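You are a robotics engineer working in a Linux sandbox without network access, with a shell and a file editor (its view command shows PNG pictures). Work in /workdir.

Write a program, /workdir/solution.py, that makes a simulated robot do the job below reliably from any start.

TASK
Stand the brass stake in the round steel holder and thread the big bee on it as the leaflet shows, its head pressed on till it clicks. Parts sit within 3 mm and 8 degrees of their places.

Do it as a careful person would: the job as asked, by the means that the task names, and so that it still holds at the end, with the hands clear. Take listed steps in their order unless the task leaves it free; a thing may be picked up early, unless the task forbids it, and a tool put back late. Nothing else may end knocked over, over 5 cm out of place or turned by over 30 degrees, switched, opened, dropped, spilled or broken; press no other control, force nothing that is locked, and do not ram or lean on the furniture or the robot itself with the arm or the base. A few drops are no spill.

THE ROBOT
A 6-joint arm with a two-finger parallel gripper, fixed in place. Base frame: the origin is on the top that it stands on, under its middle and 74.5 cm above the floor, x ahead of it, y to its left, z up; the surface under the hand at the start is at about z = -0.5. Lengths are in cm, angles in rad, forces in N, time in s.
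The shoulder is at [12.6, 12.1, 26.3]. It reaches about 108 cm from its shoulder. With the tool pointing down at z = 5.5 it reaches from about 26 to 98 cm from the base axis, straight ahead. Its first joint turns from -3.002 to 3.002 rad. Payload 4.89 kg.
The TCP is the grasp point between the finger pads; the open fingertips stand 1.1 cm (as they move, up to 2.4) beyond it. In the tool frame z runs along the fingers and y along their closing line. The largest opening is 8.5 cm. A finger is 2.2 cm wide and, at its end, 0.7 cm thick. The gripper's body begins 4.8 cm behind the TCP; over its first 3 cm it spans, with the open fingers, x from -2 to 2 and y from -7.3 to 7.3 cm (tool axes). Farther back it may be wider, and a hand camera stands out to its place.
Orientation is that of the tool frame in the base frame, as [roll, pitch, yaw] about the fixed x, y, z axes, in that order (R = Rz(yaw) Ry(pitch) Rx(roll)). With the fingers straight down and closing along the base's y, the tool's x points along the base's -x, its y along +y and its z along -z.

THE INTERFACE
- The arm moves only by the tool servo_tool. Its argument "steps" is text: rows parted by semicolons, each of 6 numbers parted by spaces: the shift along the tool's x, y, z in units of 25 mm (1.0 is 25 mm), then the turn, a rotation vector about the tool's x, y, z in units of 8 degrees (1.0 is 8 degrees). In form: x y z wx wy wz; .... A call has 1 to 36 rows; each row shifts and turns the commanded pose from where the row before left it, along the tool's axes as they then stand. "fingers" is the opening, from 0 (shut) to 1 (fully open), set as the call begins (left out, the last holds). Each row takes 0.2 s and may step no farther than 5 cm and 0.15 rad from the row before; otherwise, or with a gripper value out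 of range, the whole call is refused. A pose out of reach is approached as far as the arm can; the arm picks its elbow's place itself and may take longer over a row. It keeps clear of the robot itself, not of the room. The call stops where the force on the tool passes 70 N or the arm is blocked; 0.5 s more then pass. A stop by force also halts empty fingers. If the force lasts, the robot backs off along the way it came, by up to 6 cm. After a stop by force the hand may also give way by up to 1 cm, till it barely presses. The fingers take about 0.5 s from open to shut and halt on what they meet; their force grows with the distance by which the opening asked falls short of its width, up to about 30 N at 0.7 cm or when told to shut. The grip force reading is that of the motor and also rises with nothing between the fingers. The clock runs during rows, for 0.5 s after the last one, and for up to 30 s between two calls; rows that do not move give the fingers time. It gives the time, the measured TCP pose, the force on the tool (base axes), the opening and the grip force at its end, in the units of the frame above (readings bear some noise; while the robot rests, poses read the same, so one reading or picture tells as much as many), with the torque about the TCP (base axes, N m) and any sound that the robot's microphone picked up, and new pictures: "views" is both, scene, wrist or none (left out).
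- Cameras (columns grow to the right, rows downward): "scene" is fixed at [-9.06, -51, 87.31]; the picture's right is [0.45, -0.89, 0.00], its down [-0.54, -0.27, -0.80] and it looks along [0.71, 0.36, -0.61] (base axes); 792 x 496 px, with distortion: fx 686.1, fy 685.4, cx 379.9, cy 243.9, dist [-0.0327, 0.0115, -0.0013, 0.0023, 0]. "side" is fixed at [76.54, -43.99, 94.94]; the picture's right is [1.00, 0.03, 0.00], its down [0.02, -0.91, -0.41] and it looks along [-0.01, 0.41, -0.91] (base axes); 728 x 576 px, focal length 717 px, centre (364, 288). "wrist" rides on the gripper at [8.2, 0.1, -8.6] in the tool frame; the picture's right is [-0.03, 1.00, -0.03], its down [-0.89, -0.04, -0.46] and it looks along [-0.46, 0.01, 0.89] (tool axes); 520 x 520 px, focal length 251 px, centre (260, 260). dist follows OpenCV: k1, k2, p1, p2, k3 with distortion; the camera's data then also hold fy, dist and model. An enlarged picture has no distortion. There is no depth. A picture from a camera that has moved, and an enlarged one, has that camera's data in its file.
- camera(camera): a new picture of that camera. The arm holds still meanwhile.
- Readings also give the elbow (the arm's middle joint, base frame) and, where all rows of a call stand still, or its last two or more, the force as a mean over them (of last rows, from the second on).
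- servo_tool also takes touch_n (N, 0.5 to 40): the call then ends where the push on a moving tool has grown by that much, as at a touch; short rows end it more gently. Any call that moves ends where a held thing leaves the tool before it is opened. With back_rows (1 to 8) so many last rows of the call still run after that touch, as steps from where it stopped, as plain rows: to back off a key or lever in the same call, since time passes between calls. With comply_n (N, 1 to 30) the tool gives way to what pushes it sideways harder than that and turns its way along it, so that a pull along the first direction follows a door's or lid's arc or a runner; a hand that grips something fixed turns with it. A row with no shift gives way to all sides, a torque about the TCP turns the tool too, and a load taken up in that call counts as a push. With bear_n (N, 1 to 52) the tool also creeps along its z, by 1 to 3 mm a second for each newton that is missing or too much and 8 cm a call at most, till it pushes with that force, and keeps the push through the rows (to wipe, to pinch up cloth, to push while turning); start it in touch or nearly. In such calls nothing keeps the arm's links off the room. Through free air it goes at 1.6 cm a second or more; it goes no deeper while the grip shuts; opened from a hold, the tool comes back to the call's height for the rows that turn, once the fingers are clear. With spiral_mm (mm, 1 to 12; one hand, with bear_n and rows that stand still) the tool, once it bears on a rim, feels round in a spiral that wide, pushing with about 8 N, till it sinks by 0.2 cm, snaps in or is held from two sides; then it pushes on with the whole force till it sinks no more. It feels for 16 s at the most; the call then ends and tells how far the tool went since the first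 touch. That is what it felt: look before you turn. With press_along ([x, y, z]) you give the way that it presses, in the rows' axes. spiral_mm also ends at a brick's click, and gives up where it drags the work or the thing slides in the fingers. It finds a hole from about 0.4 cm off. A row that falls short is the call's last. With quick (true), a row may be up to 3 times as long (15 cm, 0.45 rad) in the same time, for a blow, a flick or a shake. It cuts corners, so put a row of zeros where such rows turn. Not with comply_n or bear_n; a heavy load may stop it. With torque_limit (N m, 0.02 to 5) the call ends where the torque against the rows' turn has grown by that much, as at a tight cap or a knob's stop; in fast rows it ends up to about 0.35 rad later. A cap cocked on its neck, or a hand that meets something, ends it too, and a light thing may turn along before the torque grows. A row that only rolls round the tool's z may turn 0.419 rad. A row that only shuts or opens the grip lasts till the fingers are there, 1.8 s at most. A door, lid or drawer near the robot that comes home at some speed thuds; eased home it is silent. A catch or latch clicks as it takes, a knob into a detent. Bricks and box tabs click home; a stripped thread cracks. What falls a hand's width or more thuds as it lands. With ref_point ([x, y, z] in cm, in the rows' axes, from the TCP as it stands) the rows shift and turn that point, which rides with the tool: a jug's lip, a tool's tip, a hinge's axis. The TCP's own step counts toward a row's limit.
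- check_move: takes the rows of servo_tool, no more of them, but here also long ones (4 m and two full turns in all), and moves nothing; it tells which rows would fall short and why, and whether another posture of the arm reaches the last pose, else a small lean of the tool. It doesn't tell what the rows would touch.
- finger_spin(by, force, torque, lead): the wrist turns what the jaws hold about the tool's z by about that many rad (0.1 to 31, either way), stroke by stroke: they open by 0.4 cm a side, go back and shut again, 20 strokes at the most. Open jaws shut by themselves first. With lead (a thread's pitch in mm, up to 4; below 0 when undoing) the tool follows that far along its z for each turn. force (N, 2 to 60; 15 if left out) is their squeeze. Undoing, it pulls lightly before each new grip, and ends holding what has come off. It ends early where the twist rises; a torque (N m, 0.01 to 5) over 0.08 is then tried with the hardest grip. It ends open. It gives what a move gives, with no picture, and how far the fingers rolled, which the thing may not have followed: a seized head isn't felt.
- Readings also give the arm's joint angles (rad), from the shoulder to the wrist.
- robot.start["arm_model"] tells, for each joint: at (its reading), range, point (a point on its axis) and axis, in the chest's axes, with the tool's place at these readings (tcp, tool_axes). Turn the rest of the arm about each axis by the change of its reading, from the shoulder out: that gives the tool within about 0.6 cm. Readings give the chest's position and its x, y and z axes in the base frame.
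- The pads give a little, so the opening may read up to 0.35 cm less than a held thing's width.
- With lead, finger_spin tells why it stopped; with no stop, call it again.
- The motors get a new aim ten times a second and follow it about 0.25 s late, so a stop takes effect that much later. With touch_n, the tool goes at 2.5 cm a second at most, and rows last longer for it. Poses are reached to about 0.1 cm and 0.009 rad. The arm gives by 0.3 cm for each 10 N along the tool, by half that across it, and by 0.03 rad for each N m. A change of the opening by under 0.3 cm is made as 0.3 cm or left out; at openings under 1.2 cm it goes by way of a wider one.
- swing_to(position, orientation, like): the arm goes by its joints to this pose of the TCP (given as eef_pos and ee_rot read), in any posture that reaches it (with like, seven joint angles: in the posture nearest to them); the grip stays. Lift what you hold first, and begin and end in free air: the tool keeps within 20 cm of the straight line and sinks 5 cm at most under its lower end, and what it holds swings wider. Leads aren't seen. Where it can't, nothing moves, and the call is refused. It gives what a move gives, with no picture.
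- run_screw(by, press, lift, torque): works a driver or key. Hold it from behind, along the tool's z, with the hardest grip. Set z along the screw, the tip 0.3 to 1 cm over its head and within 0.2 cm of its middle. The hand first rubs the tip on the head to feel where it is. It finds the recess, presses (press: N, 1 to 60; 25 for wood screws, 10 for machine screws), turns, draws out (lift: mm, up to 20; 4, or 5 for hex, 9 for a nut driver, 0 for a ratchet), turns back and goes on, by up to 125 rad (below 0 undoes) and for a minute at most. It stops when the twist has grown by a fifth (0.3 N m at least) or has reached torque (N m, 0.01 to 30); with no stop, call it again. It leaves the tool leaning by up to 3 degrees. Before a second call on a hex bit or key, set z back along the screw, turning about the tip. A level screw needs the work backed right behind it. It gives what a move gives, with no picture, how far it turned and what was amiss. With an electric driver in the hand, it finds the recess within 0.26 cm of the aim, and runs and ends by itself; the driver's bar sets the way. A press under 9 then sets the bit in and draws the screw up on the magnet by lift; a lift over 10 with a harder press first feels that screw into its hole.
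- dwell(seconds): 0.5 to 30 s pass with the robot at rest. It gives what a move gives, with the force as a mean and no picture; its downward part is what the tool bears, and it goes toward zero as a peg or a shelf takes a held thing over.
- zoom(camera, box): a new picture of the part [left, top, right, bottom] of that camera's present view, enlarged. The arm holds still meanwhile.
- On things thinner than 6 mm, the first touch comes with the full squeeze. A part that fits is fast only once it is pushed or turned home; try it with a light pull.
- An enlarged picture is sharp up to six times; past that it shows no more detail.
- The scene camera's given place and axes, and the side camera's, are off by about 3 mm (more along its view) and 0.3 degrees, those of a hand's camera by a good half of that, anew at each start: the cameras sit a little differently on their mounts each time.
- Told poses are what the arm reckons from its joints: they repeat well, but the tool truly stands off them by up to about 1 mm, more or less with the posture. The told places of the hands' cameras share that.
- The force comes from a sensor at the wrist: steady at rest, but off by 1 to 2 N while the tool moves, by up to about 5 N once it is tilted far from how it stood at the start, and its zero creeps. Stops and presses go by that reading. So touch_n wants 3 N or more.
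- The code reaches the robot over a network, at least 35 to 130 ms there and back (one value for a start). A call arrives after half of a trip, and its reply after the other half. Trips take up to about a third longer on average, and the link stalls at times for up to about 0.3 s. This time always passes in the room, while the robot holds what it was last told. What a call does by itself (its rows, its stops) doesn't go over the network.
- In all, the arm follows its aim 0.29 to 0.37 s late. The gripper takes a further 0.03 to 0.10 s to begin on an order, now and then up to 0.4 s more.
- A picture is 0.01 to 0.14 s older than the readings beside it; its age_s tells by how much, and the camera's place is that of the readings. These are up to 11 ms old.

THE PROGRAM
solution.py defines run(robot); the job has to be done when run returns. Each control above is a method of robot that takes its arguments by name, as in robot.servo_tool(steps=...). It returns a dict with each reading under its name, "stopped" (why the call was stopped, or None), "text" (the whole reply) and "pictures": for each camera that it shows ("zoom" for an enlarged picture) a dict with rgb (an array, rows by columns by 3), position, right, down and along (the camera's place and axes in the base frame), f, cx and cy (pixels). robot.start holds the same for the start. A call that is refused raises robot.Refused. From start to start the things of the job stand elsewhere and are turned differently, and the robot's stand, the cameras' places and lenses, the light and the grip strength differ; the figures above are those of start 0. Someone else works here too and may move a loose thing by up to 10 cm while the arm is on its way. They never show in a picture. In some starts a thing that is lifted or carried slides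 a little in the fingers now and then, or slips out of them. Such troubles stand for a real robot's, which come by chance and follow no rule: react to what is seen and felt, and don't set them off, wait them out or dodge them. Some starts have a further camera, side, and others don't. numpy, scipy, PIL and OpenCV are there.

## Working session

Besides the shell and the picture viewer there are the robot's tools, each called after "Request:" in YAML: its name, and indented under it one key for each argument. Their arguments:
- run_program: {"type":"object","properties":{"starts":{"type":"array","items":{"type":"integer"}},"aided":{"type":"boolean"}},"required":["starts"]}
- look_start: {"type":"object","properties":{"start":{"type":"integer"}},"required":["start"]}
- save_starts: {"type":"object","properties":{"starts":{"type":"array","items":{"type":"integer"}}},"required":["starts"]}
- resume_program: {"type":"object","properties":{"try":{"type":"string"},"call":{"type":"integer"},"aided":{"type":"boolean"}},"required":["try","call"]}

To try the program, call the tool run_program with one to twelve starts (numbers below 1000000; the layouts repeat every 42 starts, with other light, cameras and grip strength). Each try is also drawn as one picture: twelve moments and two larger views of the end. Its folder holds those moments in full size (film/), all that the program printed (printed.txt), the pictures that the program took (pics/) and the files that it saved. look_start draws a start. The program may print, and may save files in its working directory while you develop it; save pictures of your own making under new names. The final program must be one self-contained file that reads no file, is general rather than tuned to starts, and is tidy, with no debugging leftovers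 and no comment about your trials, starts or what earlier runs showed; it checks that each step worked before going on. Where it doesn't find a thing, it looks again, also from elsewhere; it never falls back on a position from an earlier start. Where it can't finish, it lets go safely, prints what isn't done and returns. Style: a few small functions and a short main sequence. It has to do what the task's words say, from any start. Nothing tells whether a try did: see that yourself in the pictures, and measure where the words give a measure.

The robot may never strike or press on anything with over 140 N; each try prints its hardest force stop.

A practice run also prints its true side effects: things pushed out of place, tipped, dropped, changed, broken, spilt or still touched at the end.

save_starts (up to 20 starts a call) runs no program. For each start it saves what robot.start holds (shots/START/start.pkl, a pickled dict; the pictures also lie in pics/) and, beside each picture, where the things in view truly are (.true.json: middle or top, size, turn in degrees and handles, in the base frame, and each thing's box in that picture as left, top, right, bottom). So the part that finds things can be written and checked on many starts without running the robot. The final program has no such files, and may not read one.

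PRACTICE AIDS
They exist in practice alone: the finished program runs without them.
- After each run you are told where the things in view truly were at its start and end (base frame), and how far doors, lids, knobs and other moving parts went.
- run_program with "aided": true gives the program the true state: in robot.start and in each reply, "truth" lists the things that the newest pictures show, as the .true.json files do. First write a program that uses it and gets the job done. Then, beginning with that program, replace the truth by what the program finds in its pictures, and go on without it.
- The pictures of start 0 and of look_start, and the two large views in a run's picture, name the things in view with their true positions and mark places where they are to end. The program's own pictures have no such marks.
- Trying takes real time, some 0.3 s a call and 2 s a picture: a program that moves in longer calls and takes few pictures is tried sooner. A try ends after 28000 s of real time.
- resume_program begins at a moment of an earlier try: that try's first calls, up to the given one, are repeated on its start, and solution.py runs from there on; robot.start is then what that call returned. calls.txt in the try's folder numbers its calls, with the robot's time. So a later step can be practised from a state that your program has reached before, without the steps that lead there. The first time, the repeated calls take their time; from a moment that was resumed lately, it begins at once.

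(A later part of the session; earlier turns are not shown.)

View /workdir/my/a.png

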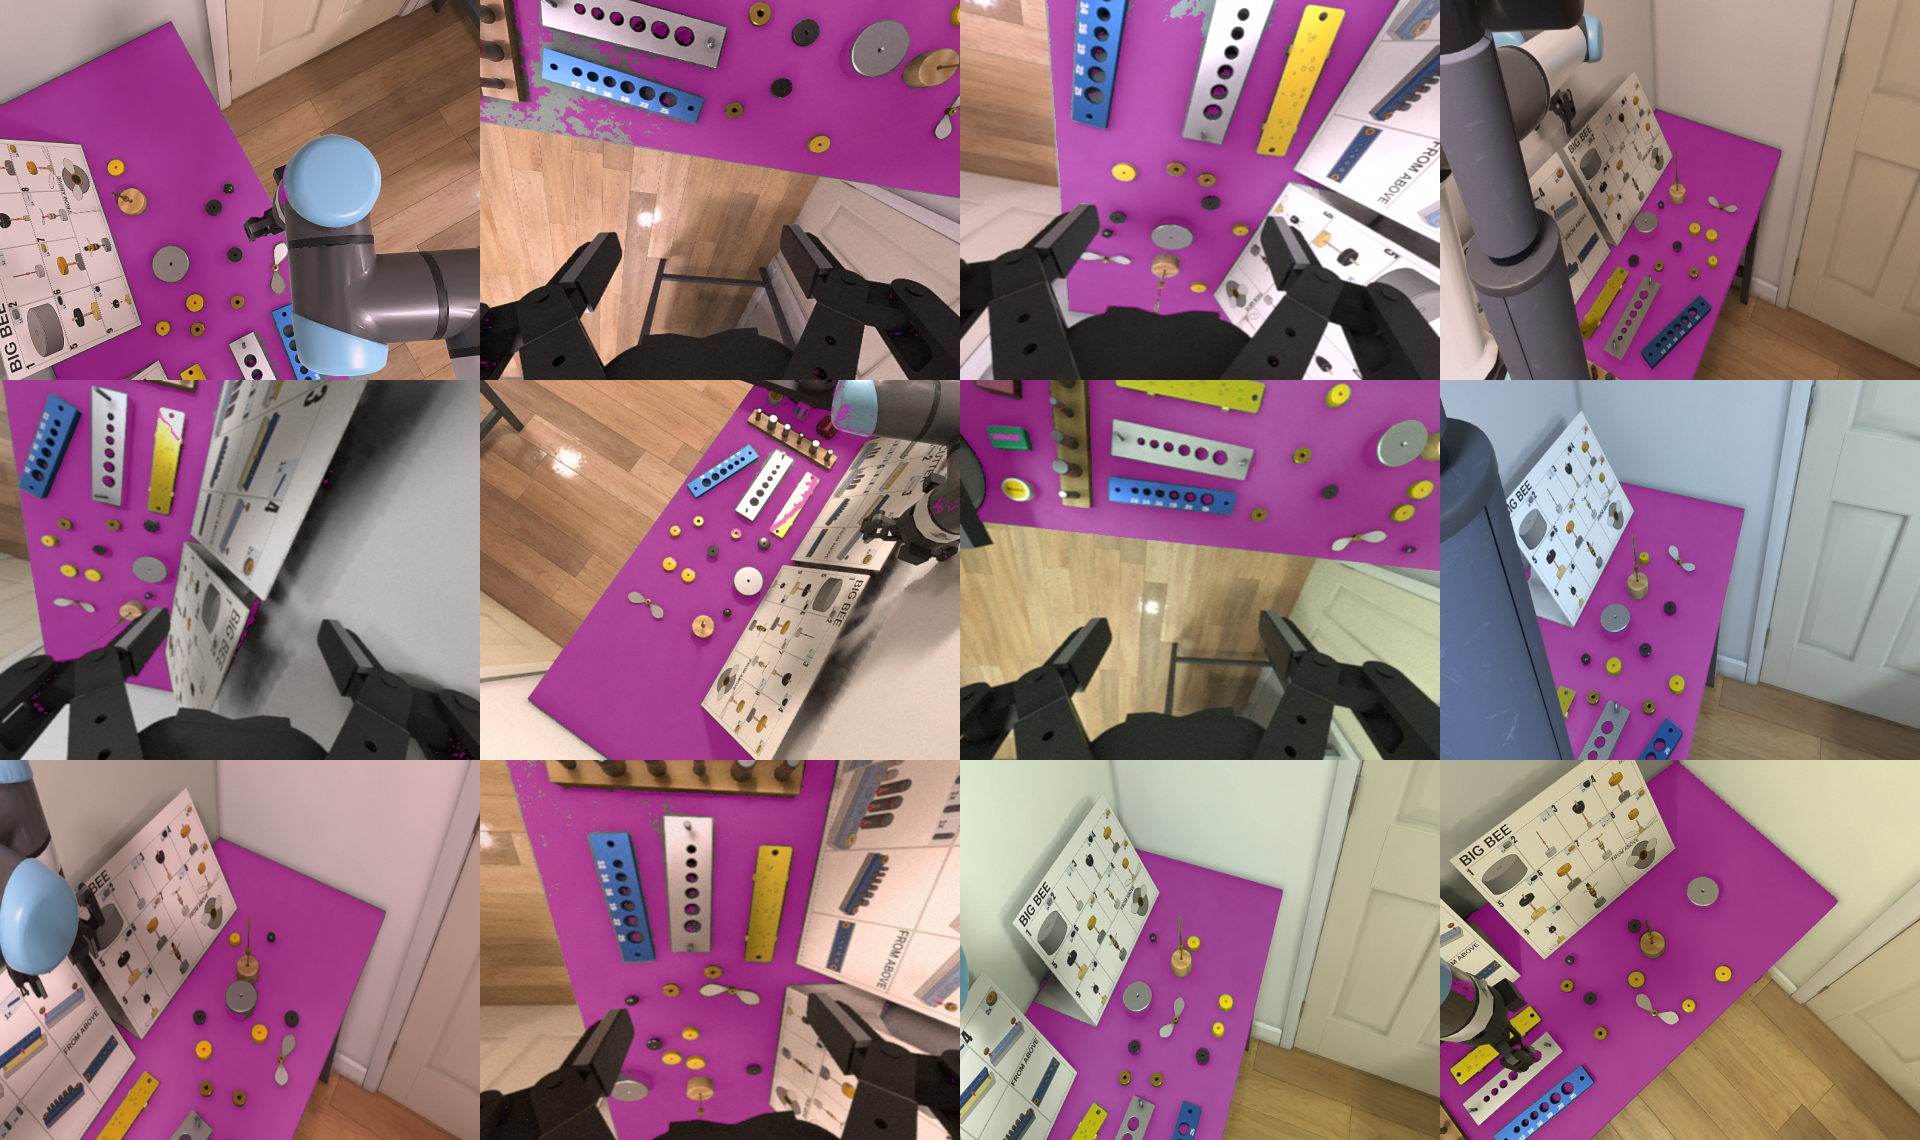

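```bash
cd /workdir && ls && ls src my runs && cat src/10_geom.py src/20_shapes.py src/30_match.py
```

```text
my
pics
runs
shots
solution.py
src
start0
my:
a.png
b.png
ba.py
base.py
cam0.npy
cams.npy
dev.py
m_scene_0.png
m_scene_12.png
m_scene_24.png
m_side_0.png
m_side_12.png
m_side_24.png
m_wrist_0.png
m_wrist_12.png
m_wrist_24.png
mont.py
t1.py
t2.py
t3.py

runs:
004_start0
005_start0
006_start0
007_start0
008_start0
009_start0
009_start1
009_start12
009_start17
010_start12

src:
10_geom.py
20_shapes.py
30_match.py
"""Stand the brass stake in the steel holder and build the big bee on it.

Lengths are in cm, angles in rad; poses are 4x4 matrices in the base frame.
"""
import itertools

import cv2
import numpy as np
from scipy import ndimage
from scipy.spatial.transform import Rotation

UP = np.array([0.0, 0.0, 1.0])


class Trouble(Exception):
    """A step did not work out."""


# ---------------------------------------------------------------- geometry

def pose(position=(0, 0, 0), turn=(0, 0, 0)):
    out = np.eye(4)
    out[:3, :3] = Rotation.from_rotvec(turn).as_matrix()
    out[:3, 3] = position
    return out


def apply(frame, points):
    return np.asarray(points) @ frame[:3, :3].T + frame[:3, 3]


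def shifted(frame, by):
    return pose(by) @ frame


def unit(v):
    return v / np.maximum(np.linalg.norm(v, axis=-1, keepdims=True), 1e-9)


def wrap(angle):
    return (angle + np.pi) % (2 * np.pi) - np.pi


def heading(angle):
    return np.array([np.cos(angle), np.sin(angle), 0.0])


def bearing(v):
    return np.arctan2(v[1], v[0])


def hand_pose(position, azimuth, lean):
    """Tool pose with a level closing line, the camera side facing `azimuth` and raised by `lean`."""
    return pose(position, azimuth * UP) @ pose(turn=(np.pi, 0, 0)) @ pose(turn=(0, lean, 0))


def hand_angles(tool):
    return wrap(bearing(tool[:3, 1]) + np.pi / 2), np.arctan2(tool[2, 0], -tool[2, 2])


def fingertip(opening):
    """How far the fingertips stand beyond the TCP."""
    return np.sqrt(5.715 ** 2 - (opening / 2 - 0.6) ** 2) - 3.28


def project(pic, points):
    """Pixel of each point; points behind the camera land far outside the picture."""
    d = np.asarray(points) - pic["position"]
    depth = np.maximum(d @ pic["along"], 1e-3)
    return np.stack([pic["cx"] + pic["f"] * (d @ pic["right"]) / depth,
                     pic["cy"] + pic["f"] * (d @ pic["down"]) / depth], -1)


def sample(image, pixels):
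    """Image values at a 2-D array of pixels, zero outside the image."""
    return cv2.remap(image, np.clip(pixels, -9, 9999).astype(np.float32), None, cv2.INTER_LINEAR)


# ---------------------------------------------------------------- shapes
# A shape maps the camera's place in the shape's frame to its outline: rows of a point, the
# tangent there and a half width (0 for an edge, the radius for a wire).

def polyline(corners, spacing=0.08, radius=0.0):
    corners = np.asarray(corners, float)
    sides = np.diff(corners, axis=0)
    ends = np.r_[0, np.cumsum(np.linalg.norm(sides, axis=1))]
    at = np.arange(spacing / 2, ends[-1], spacing)
    i = np.searchsorted(ends, at) - 1
    return np.c_[corners[i] + unit(sides[i]) * (at - ends[i])[:, None], unit(sides[i]), np.full(len(i), radius)]


def circle(z, radius):
    a = np.linspace(0, 2 * np.pi, 73)
    return np.stack([radius * np.cos(a), radius * np.sin(a), np.full(73, z)], 1)


def silhouette(profile, eye, spacing):
    """Outline of a convex turned body given as (height, radius) pairs."""
    points = np.concatenate([circle(z, r) for z, r in profile])
    rays = (points - eye) @ np.linalg.svd((points.mean(0) - eye)[None])[2].T
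    hull = cv2.convexHull((1e3 * rays[:, 1:] / rays[:, :1]).astype(np.float32), returnPoints=False)[:, 0]
    return polyline(points[np.r_[hull, hull[0]]], spacing)


def turned(profile, rims=()):
    """Shape of a turned body: its silhouette and the rims on the end that faces the camera."""
    spacing = max(r for _, r in profile) / 22

    def shape(eye):
        seen = [polyline(circle(z, r), spacing) for z, r in rims if (eye[2] - z) * np.sign(z) > 1]
        return np.concatenate([silhouette(profile, eye, spacing)] + seen)
    return shape


def both_ends(half):
    return [(-z, r) for z, r in half[::-1]] + half


def bore(z, mouth=0.34, radius=0.237):
    return [(z, mouth), (z - mouth + radius, radius)]


def placed(shape, frame):
    def moved(eye):
        outline = shape(apply(np.linalg.inv(frame), eye))
        return np.c_[apply(frame, outline[:, :3]), outline[:, 3:6] @ frame[:3, :3].T, outline[:, 6]]
    return moved


def together(*shapes):
    return lambda eye: np.concatenate([shape(eye) for shape in shapes])


def unhidden(outline, eye, radius):
    """Drop what lies behind a ball of this radius round the origin."""
    rays = unit(outline[:, :3] - eye)
    behind = (outline[:, :3] * rays).sum(1) > 0
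    return outline[~behind | (np.linalg.norm(np.cross(rays, eye), axis=1) > radius)]


def head_shape(eye):
    ball = [(-1.02, 0.59), (-0.76, 1.03), (-0.33, 1.2), (0.33, 1.2), (0.87, 0.97), (1.15, 0.48)]
    feeler = np.array([(0.42, 0, 1.14), (0.61, 0, 1.89), (1.1, 0, 2.19)])
    feelers = [unhidden(polyline(feeler * [side, 1, 1], 0.025, 0.055), eye, 1.15) for side in (1, -1)]
    return np.concatenate([silhouette(ball, eye, 0.055)] + feelers)


hub_shape = turned(both_ends([(0.49, 0.7), (0.52, 0.67)]), both_ends([(0.52, 0.67), (0.52, 0.29)]))


def wings_shape(eye):
    x = np.array([0.9, 1.93, 2.93, 3.69, 4.43, 4.92, 5.25, 5.44, 4.93, 4.34, 3.57, 2.75, 1.93, 0.9])
    y = np.array([-0.07, -0.27, -0.47, -0.54, -0.34, 0.12, 0.69, 1.38, 1.91, 2.26, 2.39, 2.09, 1.44, 0.58])
    blade = np.c_[x, y, 0.202 * x + 0.058 * y - 0.49]
    return np.concatenate([hub_shape(eye)] + [unhidden(polyline(blade * [side, 1, 1], 0.07), eye, 0.8)
                                              for side in (1, -1)])


def point_shape(eye):
    """A pointed end of the stake, up to z = 0."""
    outline = silhouette([(-1.0, 0.2), (-0.23, 0.2), (0.0, 0.077)], eye, 0.025)
    return outline[outline[:, 2] > -0.6]


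def rod_shape(low, high):
    return lambda eye: polyline([low * UP, high * UP], 0.1, 0.2)


def pads_shape(opening):
    """Straight edges of the finger pads in the tool frame."""
    y, z = opening / 2, fingertip(opening)
    edges = np.array([[(0.7, y, z), (-0.7, y, z)], [(-1.1, y, z - 0.4), (-1.1, y, z - 3.2)],
                      [(1.1, y + 0.66, z - 0.4), (1.1, y + 0.66, z - 3.5)]])
    return lambda eye: np.concatenate([polyline(e * [1, side, 1], 0.04) for e in edges for side in (1, -1)])


# ---------------------------------------------------------------- outline matching

def edge_strength(pic, blur, pixels, normals, widths):
    """Height of the colour step across an outline, and what is left of it beyond the step along it."""
    if blur not in pic:
        smooth = cv2.GaussianBlur(pic["rgb"].astype(np.float32), (0, 0), blur)
        pic[blur] = [cv2.Sobel(smooth, cv2.CV_32F, dx, 1 - dx, scale=0.31 * blur) for dx in (1, 0)]
    flank = normals * (np.maximum(widths, blur) * (widths > 0))[:, None]
    nx, ny = normals.T[:, :, None].astype(np.float32)
    (ax, ay), (bx, by) = ([sample(g, pixels + side) for g in pic[blur]] for side in (flank, -flank))
    product = ((ax * nx + ay * ny) * (bx * nx + by * ny)).sum(-1)
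    across = np.sqrt(np.maximum(np.where(widths > 0, -product, product), 0))
    along = np.sqrt(abs(((ax * ny - ay * nx) * (bx * ny - by * nx)).sum(-1)))
    return across, np.maximum(across - 2 * along - 2, 0)


def seen_outline(pic, shape, frame):
    """A shape's outline as far as it is in the picture: points, pixels, normals and half widths."""
    outline = shape(apply(np.linalg.inv(frame), pic["position"]))
    points = apply(frame, outline[:, :3])
    pixels = project(pic, points)
    along = unit(project(pic, apply(frame, outline[:, :3] + 0.01 * outline[:, 3:6])) - pixels)
    widths = outline[:, 6] * pic["f"] / ((points - pic["position"]) @ pic["along"])
    keep = ((pixels > 3) & (pixels < np.array(pic["rgb"].shape[1::-1]) - 4)).all(1)
    if "fingers" in pic:
        keep &= sample(pic["fingers"], pixels[None])[0] == 0
    return points[keep], pixels[keep], along[keep, ::-1] * [1, -1], widths[keep]


def flow(frame, modes, points):
    """Motion of the points under each mode (a shift and a turn about the frame's origin)."""
    return modes[:, None, :3] + np.cross(modes[:, None, 3:], points - frame[:3, 3])


def nudged(frame, twist):
    return shifted(pose(turn=twist[3:]) @ shifted(frame, -frame[:3, 3]), frame[:3, 3] + twist[:3])


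def coarse_match(pic, shape, frame, modes):
    """Best placing of the outline on a grid over the first two modes, and its score."""
    points, pixels, normals, widths = (v[::2] for v in seen_outline(pic, shape, frame))
    if len(points) < 10:
        return frame, 0.0
    motion = flow(frame, modes[:2], points)
    spans = np.linalg.norm(project(pic, points + motion) - pixels, axis=-1).max(1)
    axes = [np.linspace(-1, 1, 2 * min(int(s / 3) + 1, 35) + 1) for s in spans]
    grid = np.stack(np.meshgrid(*axes), -1).reshape(-1, 2)
    _, clean = edge_strength(pic, 3.0, project(pic, points + np.tensordot(grid, motion, 1)), normals, widths)
    score = (clean / (clean + 15)).mean(1)
    return nudged(frame, grid[score.argmax()] @ modes[:2]), score.max()


def edge_offsets(pic, shape, frame, modes, reach):
    """Per outline point: the distance to the likeliest edge, its change per mode, and its weight."""
    points, pixels, normals, widths = seen_outline(pic, shape, frame)
    if len(points) == 0:
        return np.zeros(1), np.zeros((1, len(modes))), np.zeros(1)
    steps = np.linspace(-reach, reach, 41)
    across, clean = edge_strength(pic, 1.2, pixels + steps[:, None, None] * normals, normals, widths)
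    peaks = (across == ndimage.maximum_filter1d(across, 5, axis=0, mode="constant", cval=1e9))
    trust = peaks * clean / (clean + 15)
    best = (trust * np.exp(-(steps[:, None] / reach) ** 2)).argmax(0)
    slopes = ((project(pic, points + 0.01 * flow(frame, modes, points)) - pixels) * normals).sum(-1).T / 0.01
    return steps[best], slopes, trust[best, np.arange(len(best))]


def refine(pics, shape, frame, modes):
    """Pull the outline onto the edges; gives the pose and the share of the outline that found one."""
    moved = np.zeros(len(modes))
    for reach in (9, 7, 5, 4, 3, 3):
        found = [edge_offsets(pic, shape, frame, modes, reach) for pic in pics]
        offset, slopes, trust = (np.concatenate(v) for v in zip(*found))
        step = np.zeros(len(modes))
        for _ in range(5):
            weight = 0.3 * trust / (1 + ((offset - slopes @ step) / (0.3 * reach)) ** 2) ** 2
            step = np.linalg.solve((slopes.T * weight) @ slopes + np.eye(len(modes)),
                                   (slopes.T * weight) @ offset - moved)
        moved += step
        frame = nudged(frame, step @ modes)
    return frame, np.mean((abs(offset - slopes @ step) < 1.5) & (trust > 0.25))


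def match(pics, shape, guesses, modes):
    """Fit a shape to the pictures, from the best of some guessed poses."""
    frame, _ = max((coarse_match(pics[0], shape, g, modes) for g in guesses), key=lambda m: m[1])
    return refine(pics, shape, frame, modes)


def freedom(shifts, turns=(0, 0, 0), axes=np.eye(4)):
    """Modes of a fit: how far it may shift along and turn about each of the axes."""
    modes = np.kron(np.eye(2), axes[:3, :3].T) * np.r_[shifts, turns][:, None]
    return modes[modes.any(1)]
```

```bash
cd /workdir && cat my/dev.py my/base.py my/t1.py my/mont.py && cat solution.py
```

```text
import glob,pickle,json,os,sys,time
for f in sorted(glob.glob('/workdir/src/*.py')): exec(compile(open(f).read(),f,'exec'))
np.set_printoptions(precision=3,suppress=True,linewidth=200)
from mont import mont
def draw(pic,shape,frame,im=None,col=(0,0,255),k=1):
    if im is None: im=cv2.resize(pic['rgb'][...,::-1].copy(),None,fx=k,fy=k,interpolation=cv2.INTER_CUBIC)
    for p in seen_outline(pic,shape,frame)[1]: cv2.circle(im,tuple(np.round(((p+.5)*k-.5)*16).astype(int)),16,col,-1,cv2.LINE_AA,4)
    return im
def tool_of(d):
    T=np.eye(4);T[:3,:3]=Rotation.from_euler('xyz',d['ee_rot']).as_matrix();T[:3,3]=d['eef_pos'];return T
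def oldlog(r):
    L=pickle.load(open(glob.glob(f'/workdir/runs/{r:03d}_*/log.pkl')[0],'rb'))
    for e in L:
        T=np.eye(4);T[:3,:3]=e['R'];T[:3,3]=e['pos'];e['T']=T
    return L
import numpy as np, cv2, pickle
from scipy.spatial.transform import Rotation as Rot
np.set_printoptions(precision=3,suppress=True,linewidth=200)
UP=np.array([0,0,1.])
def tool_axes(az,lean=0.):
    # az: direction of the camera side; lean>0: camera side up
    x=np.array([np.cos(az),np.sin(az),0]); z=-UP; y=np.cross(z,x)
    return np.column_stack([x,y,z])@Rot.from_rotvec([0,lean,0]).as_matrix()
def proj(p,P):
    d=np.array(P)-p['position']; z=d@p['along']
    return np.stack([p['cx']+p['f']*(d@p['right'])/z, p['cy']+p['f']*(d@p['down'])/z],-1)
class Arm:
    def __init__(s,robot):
        s.robot=robot; s.take(robot.start); s.log=[]
        p=robot.start['pictures'].get('wrist') if robot.start.get('pictures') else None
        if p is None: p=robot.camera(camera='wrist')['pictures']['wrist']
        s.cam={k:s.R.T@p[k] for k in('right','down','along')}; s.cam['position']=s.R.T@(p['position']-s.pos)
        s.cam.update({k:p[k] for k in('f','cx','cy')})
    def take(s,r):
        s.r=r; s.pos=np.array(r['eef_pos']); s.R=Rot.from_euler('xyz',r['ee_rot']).as_matrix(); return r
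    def move(s,pos,R=None,step=4.,turn=.14,still=0,**kw):
        R=s.R if R is None else R
        d=np.array(pos)-s.pos; w=Rot.from_matrix(s.R.T@R).as_rotvec()
        n=int(max(1,np.ceil(np.linalg.norm(d)/step),np.ceil(np.linalg.norm(w)/turn)));n=min(n,36-still)
        rows=[np.r_[(s.R@Rot.from_rotvec(w*i/n).as_matrix()).T@d/n/2.5,w/n/np.radians(8)] for i in range(n)]+[np.zeros(6)]*still
        r=s.take(s.robot.servo_tool(steps=';'.join(' '.join('%.5f'%v for v in row) for row in rows),**kw))
        print('move t=%.1f'%r['clock'],s.pos,'err',s.pos-pos,Rot.from_matrix(s.R@R.T).as_rotvec(),'F',r['wrist_force'],'w',r['grip_width'],r['grasp_force'],r['stopped'],r.get('sound',''))
        return r
    def grip(s,w,n=2):
        r=s.take(s.robot.servo_tool(steps=';'.join(['0 0 0 0 0 0']*n),fingers=w/8.5))
        print('grip t=%.1f'%r['clock'],s.pos,'F',r['wrist_force'],'w',r['grip_width'],r['grasp_force'],r['stopped'],r.get('sound',''))
        return r
    def look(s,P,half,tag=''):
        q=s.R.T@(np.array(P)-s.pos); u,v=proj(s.cam,q); h=max(44,half*s.cam['f']/((q-s.cam['position'])@s.cam['along']))
        h=min(h,259);u=np.clip(u,h,520-h);v=np.clip(v,h,520-h)
        r=s.robot.zoom(camera='wrist',box=[int(u-h),int(v-h),int(u+h),int(v+h)]); p=r['pictures']['zoom']
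        s.log.append(dict(tag=tag,pic=p,pos=s.pos,R=s.R,P=np.array(P),truth=r.get('truth'),w=s.r['grip_width']));return p
    def save(s): pickle.dump(s.log,open('log.pkl','wb'))
from dev import *
import re
D=[]
for s in sorted(map(int,os.listdir('../shots'))):
    d=pickle.load(open(f'../shots/{s}/start.pkl','rb'));p=d['pictures']['wrist'];T=tool_of(d)
    F,q=match([p],pads_shape(8.5),[T@pose(z*UP) for z in np.arange(-.75,.8,.25)],freedom((.7,.7,.7),axes=T))
    D.append(np.r_[(np.linalg.inv(T)@F)[:3,3],q])
D=np.array(D);print(D[0],D.mean(0),D.std(0),D.min(0),D.max(0))
E=np.array([np.r_[np.fromstring(m[0],sep=' '),np.fromstring(m[1],sep=' ')] for m in re.findall(r'err \[(.*?)\] \[(.*?)\]',open('../runs/005_start0/printed.txt').read())])
print(E.std(0),np.cumsum(E,0).std(0),abs(np.cumsum(E,0)).max(0))
def table_mask(pic):
    logs=np.log(cv2.GaussianBlur(pic['rgb'].astype(np.float32),(0,0),1.0)+8)
    green=logs[...,1]-(logs[...,0]+logs[...,2])/2; warm=logs[...,0]-logs[...,2]
    g=green-.25*np.maximum(warm,0)
    likely=(logs[...,1]>logs[...,0]+.03)&(logs[...,1]>logs[...,2])
    likely&=green>.6*np.percentile(green[likely],90)
    g0,w0=np.median(green[likely]),np.median(warm[likely])
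    return (green>.55*g0)&(abs(warm-w0)<.27),g0,w0
ims=[];o=[]
for s in range(42):
    d=pickle.load(open(f'../shots/{s}/start.pkl','rb'))
    for c in d['pictures']:
        m,g0,w0=table_mask(d['pictures'][c]);o.append((g0,w0,s,c,m,d['pictures'][c]['rgb']))
o.sort(key=lambda v:v[0]);sel=o[:6]+o[-1:];o.sort(key=lambda v:v[1]);sel+=o[:1]+o[-2:]+[v for v in o if v[2:4] in((5,'scene'),(7,'side'))]
for g0,w0,s,c,m,rgb in sel:
    im=rgb[...,::-1].copy();im[m]=(im[m]*.5+[90,0,110]);ims.append(im);print(s,c,'%.2f %.2f'%(g0,w0),end='; ')
cv2.imwrite('a.png',mont(ims,4,480,380))
import sys,cv2,numpy as np
def mont(ims,n,w,h):
    ims=[cv2.resize(i,(w,h),interpolation=cv2.INTER_AREA) for i in ims]
    while len(ims)%n: ims.append(np.zeros_like(ims[0]))
    return np.vstack([np.hstack(ims[i:i+n]) for i in range(0,len(ims),n)])
if __name__=='__main__':
    out,n,w=sys.argv[1],int(sys.argv[2]),int(sys.argv[3])
    ims=[cv2.imread(f) for f in sys.argv[4:]]
    h=int(ims[0].shape[0]*w/ims[0].shape[1])
    cv2.imwrite(out,mont(ims,n,w,h))
import numpy as np, cv2, pickle
from scipy.spatial.transform import Rotation as Rot
np.set_printoptions(precision=3,suppress=True,linewidth=200)
UP=np.array([0,0,1.])
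def tool_axes(az,lean=0.):
    # az: direction of the camera side; lean>0: camera side up
    x=np.array([np.cos(az),np.sin(az),0]); z=-UP; y=np.cross(z,x)
    return np.column_stack([x,y,z])@Rot.from_rotvec([0,lean,0]).as_matrix()
def proj(p,P):
    d=np.array(P)-p['position']; z=d@p['along']
    return np.stack([p['cx']+p['f']*(d@p['right'])/z, p['cy']+p['f']*(d@p['down'])/z],-1)
class Arm:
    def __init__(s,robot):
        s.robot=robot; s.take(robot.start); s.log=[]
        p=robot.start['pictures'].get('wrist') if robot.start.get('pictures') else None
        if p is None: p=robot.camera(camera='wrist')['pictures']['wrist']
        s.cam={k:s.R.T@p[k] for k in('right','down','along')}; s.cam['position']=s.R.T@(p['position']-s.pos)
        s.cam.update({k:p[k] for k in('f','cx','cy')})
    def take(s,r):
        s.r=r; s.pos=np.array(r['eef_pos']); s.R=Rot.from_euler('xyz',r['ee_rot']).as_matrix(); return r
    def move(s,pos,R=None,step=4.,turn=.14,still=0,**kw):
        R=s.R if R is None else R
        d=np.array(pos)-s.pos; w=Rot.from_matrix(s.R.T@R).as_rotvec()
        n=int(max(1,np.ceil(np.linalg.norm(d)/step),np.ceil(np.linalg.norm(w)/turn)));n=min(n,36-still)
        rows=[np.r_[(s.R@Rot.from_rotvec(w*i/n).as_matrix()).T@d/n/2.5,w/n/np.radians(8)] for i in range(n)]+[np.zeros(6)]*still
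        r=s.take(s.robot.servo_tool(steps=';'.join(' '.join('%.5f'%v for v in row) for row in rows),**kw))
        print('move t=%.1f'%r['clock'],s.pos,'err',s.pos-pos,Rot.from_matrix(s.R@R.T).as_rotvec(),'F',r['wrist_force'],'w',r['grip_width'],r['grasp_force'],r['stopped'],r.get('sound',''))
        return r
    def grip(s,w,n=2):
        r=s.take(s.robot.servo_tool(steps=';'.join(['0 0 0 0 0 0']*n),fingers=w/8.5))
        print('grip t=%.1f'%r['clock'],s.pos,'F',r['wrist_force'],'w',r['grip_width'],r['grasp_force'],r['stopped'],r.get('sound',''))
        return r
    def look(s,P,half,tag=''):
        q=s.R.T@(np.array(P)-s.pos); u,v=proj(s.cam,q); h=max(44,half*s.cam['f']/((q-s.cam['position'])@s.cam['along']))
        h=min(h,259);u=np.clip(u,h,520-h);v=np.clip(v,h,520-h)
        r=s.robot.zoom(camera='wrist',box=[int(u-h),int(v-h),int(u+h),int(v+h)]); p=r['pictures']['zoom']
        s.log.append(dict(tag=tag,pic=p,pos=s.pos,R=s.R,P=np.array(P),truth=r.get('truth'),w=s.r['grip_width']));return p
    def save(s): pickle.dump(s.log,open('log.pkl','wb'))
import io,contextlib
def run(robot):
  with contextlib.redirect_stdout(io.StringIO()):
    a=Arm(robot); c=np.array([74.1,-4.8,1.5])
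    for az,lean in ((np.pi-.9,-.5),(np.pi+.1,-.55),(np.pi+1.1,-.55),(np.pi+1.4,-.3),(np.pi+1.0,.5)):
        R=tool_axes(az,lean); P=c+[0,0,3.5]+1*np.array([np.cos(az),np.sin(az),0])
        a.move([a.pos[0],a.pos[1],27]); a.move([P[0],P[1],27],tool_axes(np.pi)); a.move([P[0],P[1],27],R); a.move(P,R,still=2); a.look(c,2.2,'head')
    a.save()
```

View /workdir/start0/pics/000_scene.png

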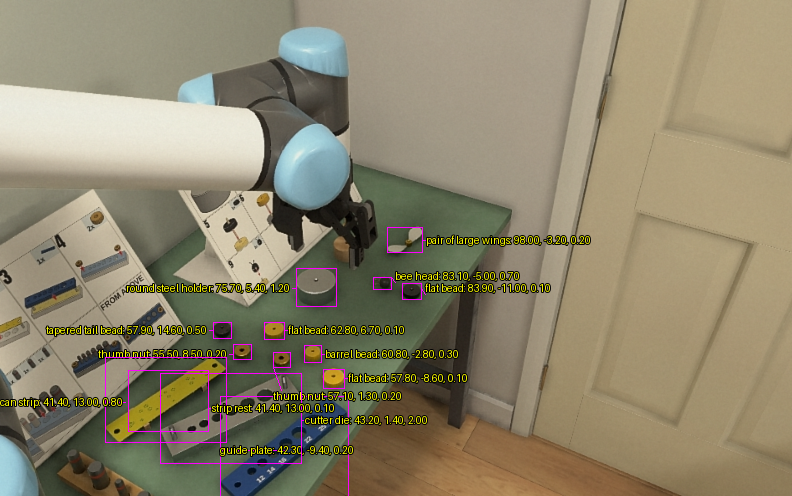

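View /workdir/start0/pics/000_side.png

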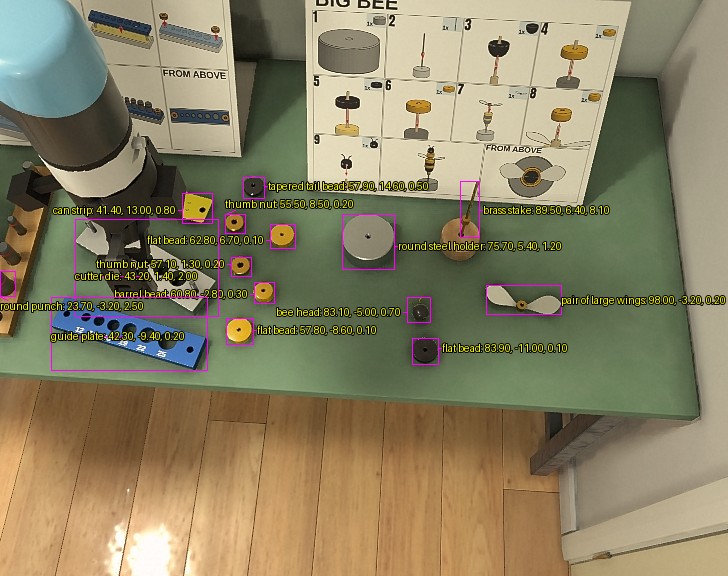

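```bash
cd /workdir && ls shots/3 shots/3/pics; cat shots/3/pics/*scene.true.json | head -c 2500; python my/mont.py my/a.png 4 480 $(for s in 1 2 3 4 5 6 7 8 9 10 11 13; do echo shots/$s/pics/000_side.png; done)
```

```text
shots/3:
pics
start.pkl

shots/3/pics:
000_scene.json
000_scene.png
000_scene.true.json
000_side.json
000_side.png
000_side.true.json
000_wrist.json
000_wrist.png
000_wrist.true.json
{"time_s": 0.0, "things": [{"name": "round steel holder", "centre": [60.8, 0.9, 1.5], "size": [7.6, 7.6, 3.4], "yaw": -84.0, "tilt": 0, "foot_top_z": [-0.2, 3.2], "box": [368, 353, 412, 399]}, {"name": "brass stake", "centre": [84.5, 24.3, 8.4], "size": [1.2, 1.2, 16.0], "yaw": -19.0, "tilt": 2, "foot_top_z": [0.3, 16.4], "box": [402, 194, 408, 251]}, {"name": "tapered tail bead", "centre": [75.8, 23.4, 0.8], "size": [3.2, 3.2, 2.0], "yaw": 83.0, "tilt": 0, "foot_top_z": [-0.2, 1.8], "box": [368, 267, 384, 281]}, {"name": "flat bead", "centre": [67.7, 19.0, 0.3], "size": [3.6, 3.6, 1.1], "yaw": -30.0, "tilt": 0, "foot_top_z": [-0.2, 0.9], "box": [349, 298, 367, 315]}, {"name": "flat bead", "centre": [58.6, 29.4, 0.3], "size": [3.6, 3.6, 1.1], "yaw": 140.0, "tilt": 0, "foot_top_z": [-0.2, 0.9], "box": [280, 291, 299, 308]}, {"name": "flat bead", "centre": [69.5, 25.3, 0.3], "size": [3.6, 3.6, 1.1], "yaw": 41.0, "tilt": 0, "foot_top_z": [-0.2, 0.9], "box": [337, 278, 355, 294]}, {"name": "pair of large wings", "centre": [74.3, 11.2, 0.4], "size": [10.9, 3.0, 1.3], "yaw": -3.0, "tilt": 0, "foot_top_z": [-0.2, 1.0], "box": [386, 296, 431, 325]}, {"name": "barrel bead", "centre": [89.8, 21.3, 0.6], "size": [2.9, 2.9, 1.6], "yaw": -6.0, "tilt": 0, "foot_top_z": [-0.2, 1.4], "box": [426, 246, 440, 259]}, {"name": "bee head", "centre": [53.4, 23.8, 1.0], "size": [2.4, 2.4, 3.4],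 "yaw": 154.0, "tilt": 90, "foot_top_z": [-0.2, 2.2], "box": [275, 319, 289, 335]}, {"name": "thumb nut", "centre": [59.5, 13.8, 0.5], "size": [2.8, 2.8, 1.4], "yaw": 48.0, "tilt": 0, "foot_top_z": [-0.2, 1.2], "box": [332, 334, 347, 348]}, {"name": "thumb nut", "centre": [56.7, 9.1, 0.5], "size": [2.8, 2.8, 1.4], "yaw": 97.0, "tilt": 0, "foot_top_z": [-0.2, 1.2], "box": [335, 355, 352, 370]}, {"name": "cutter die", "centre": [40.1, 13.0, 2.3], "size": [21.6, 5.6, 5.0], "yaw": 2.0, "tilt": 0, "foot_top_z": [-0.2, 4.8], "box": [185, 353, 313, 448]}, {"name": "can strip", "centre": [37.9, 23.2, 1.0], "size": [20.6, 4.2, 0.1], "yaw": 3.0, "tilt": 0, "foot_top_z": [1.0, 1.0], "box": [152, 334, 265, 408]}, {"name": "strip rest", "centre": [37.9, 23.2, 0.4], "size": [12.0, 4.8, 1.2], "yaw": 3.0, "tilt": 0, "foot_top_z": [-0.2, 1.0], "box": [174, 344, 247, 400]}, {"name": "guide plate", "centre": [43.8, 1.2, 0.5], "size": [21.6, 4.6, 1.4], "yaw": 21.0, "tilt": 0, "foot_top_z": [-0.2, 1.2], "box": [258, 379, 356, 494]}, {"name": "cutter leaflet", "centre": [29.9, 37.9, 13.0], "size": [42.0, 19.3, 2
```

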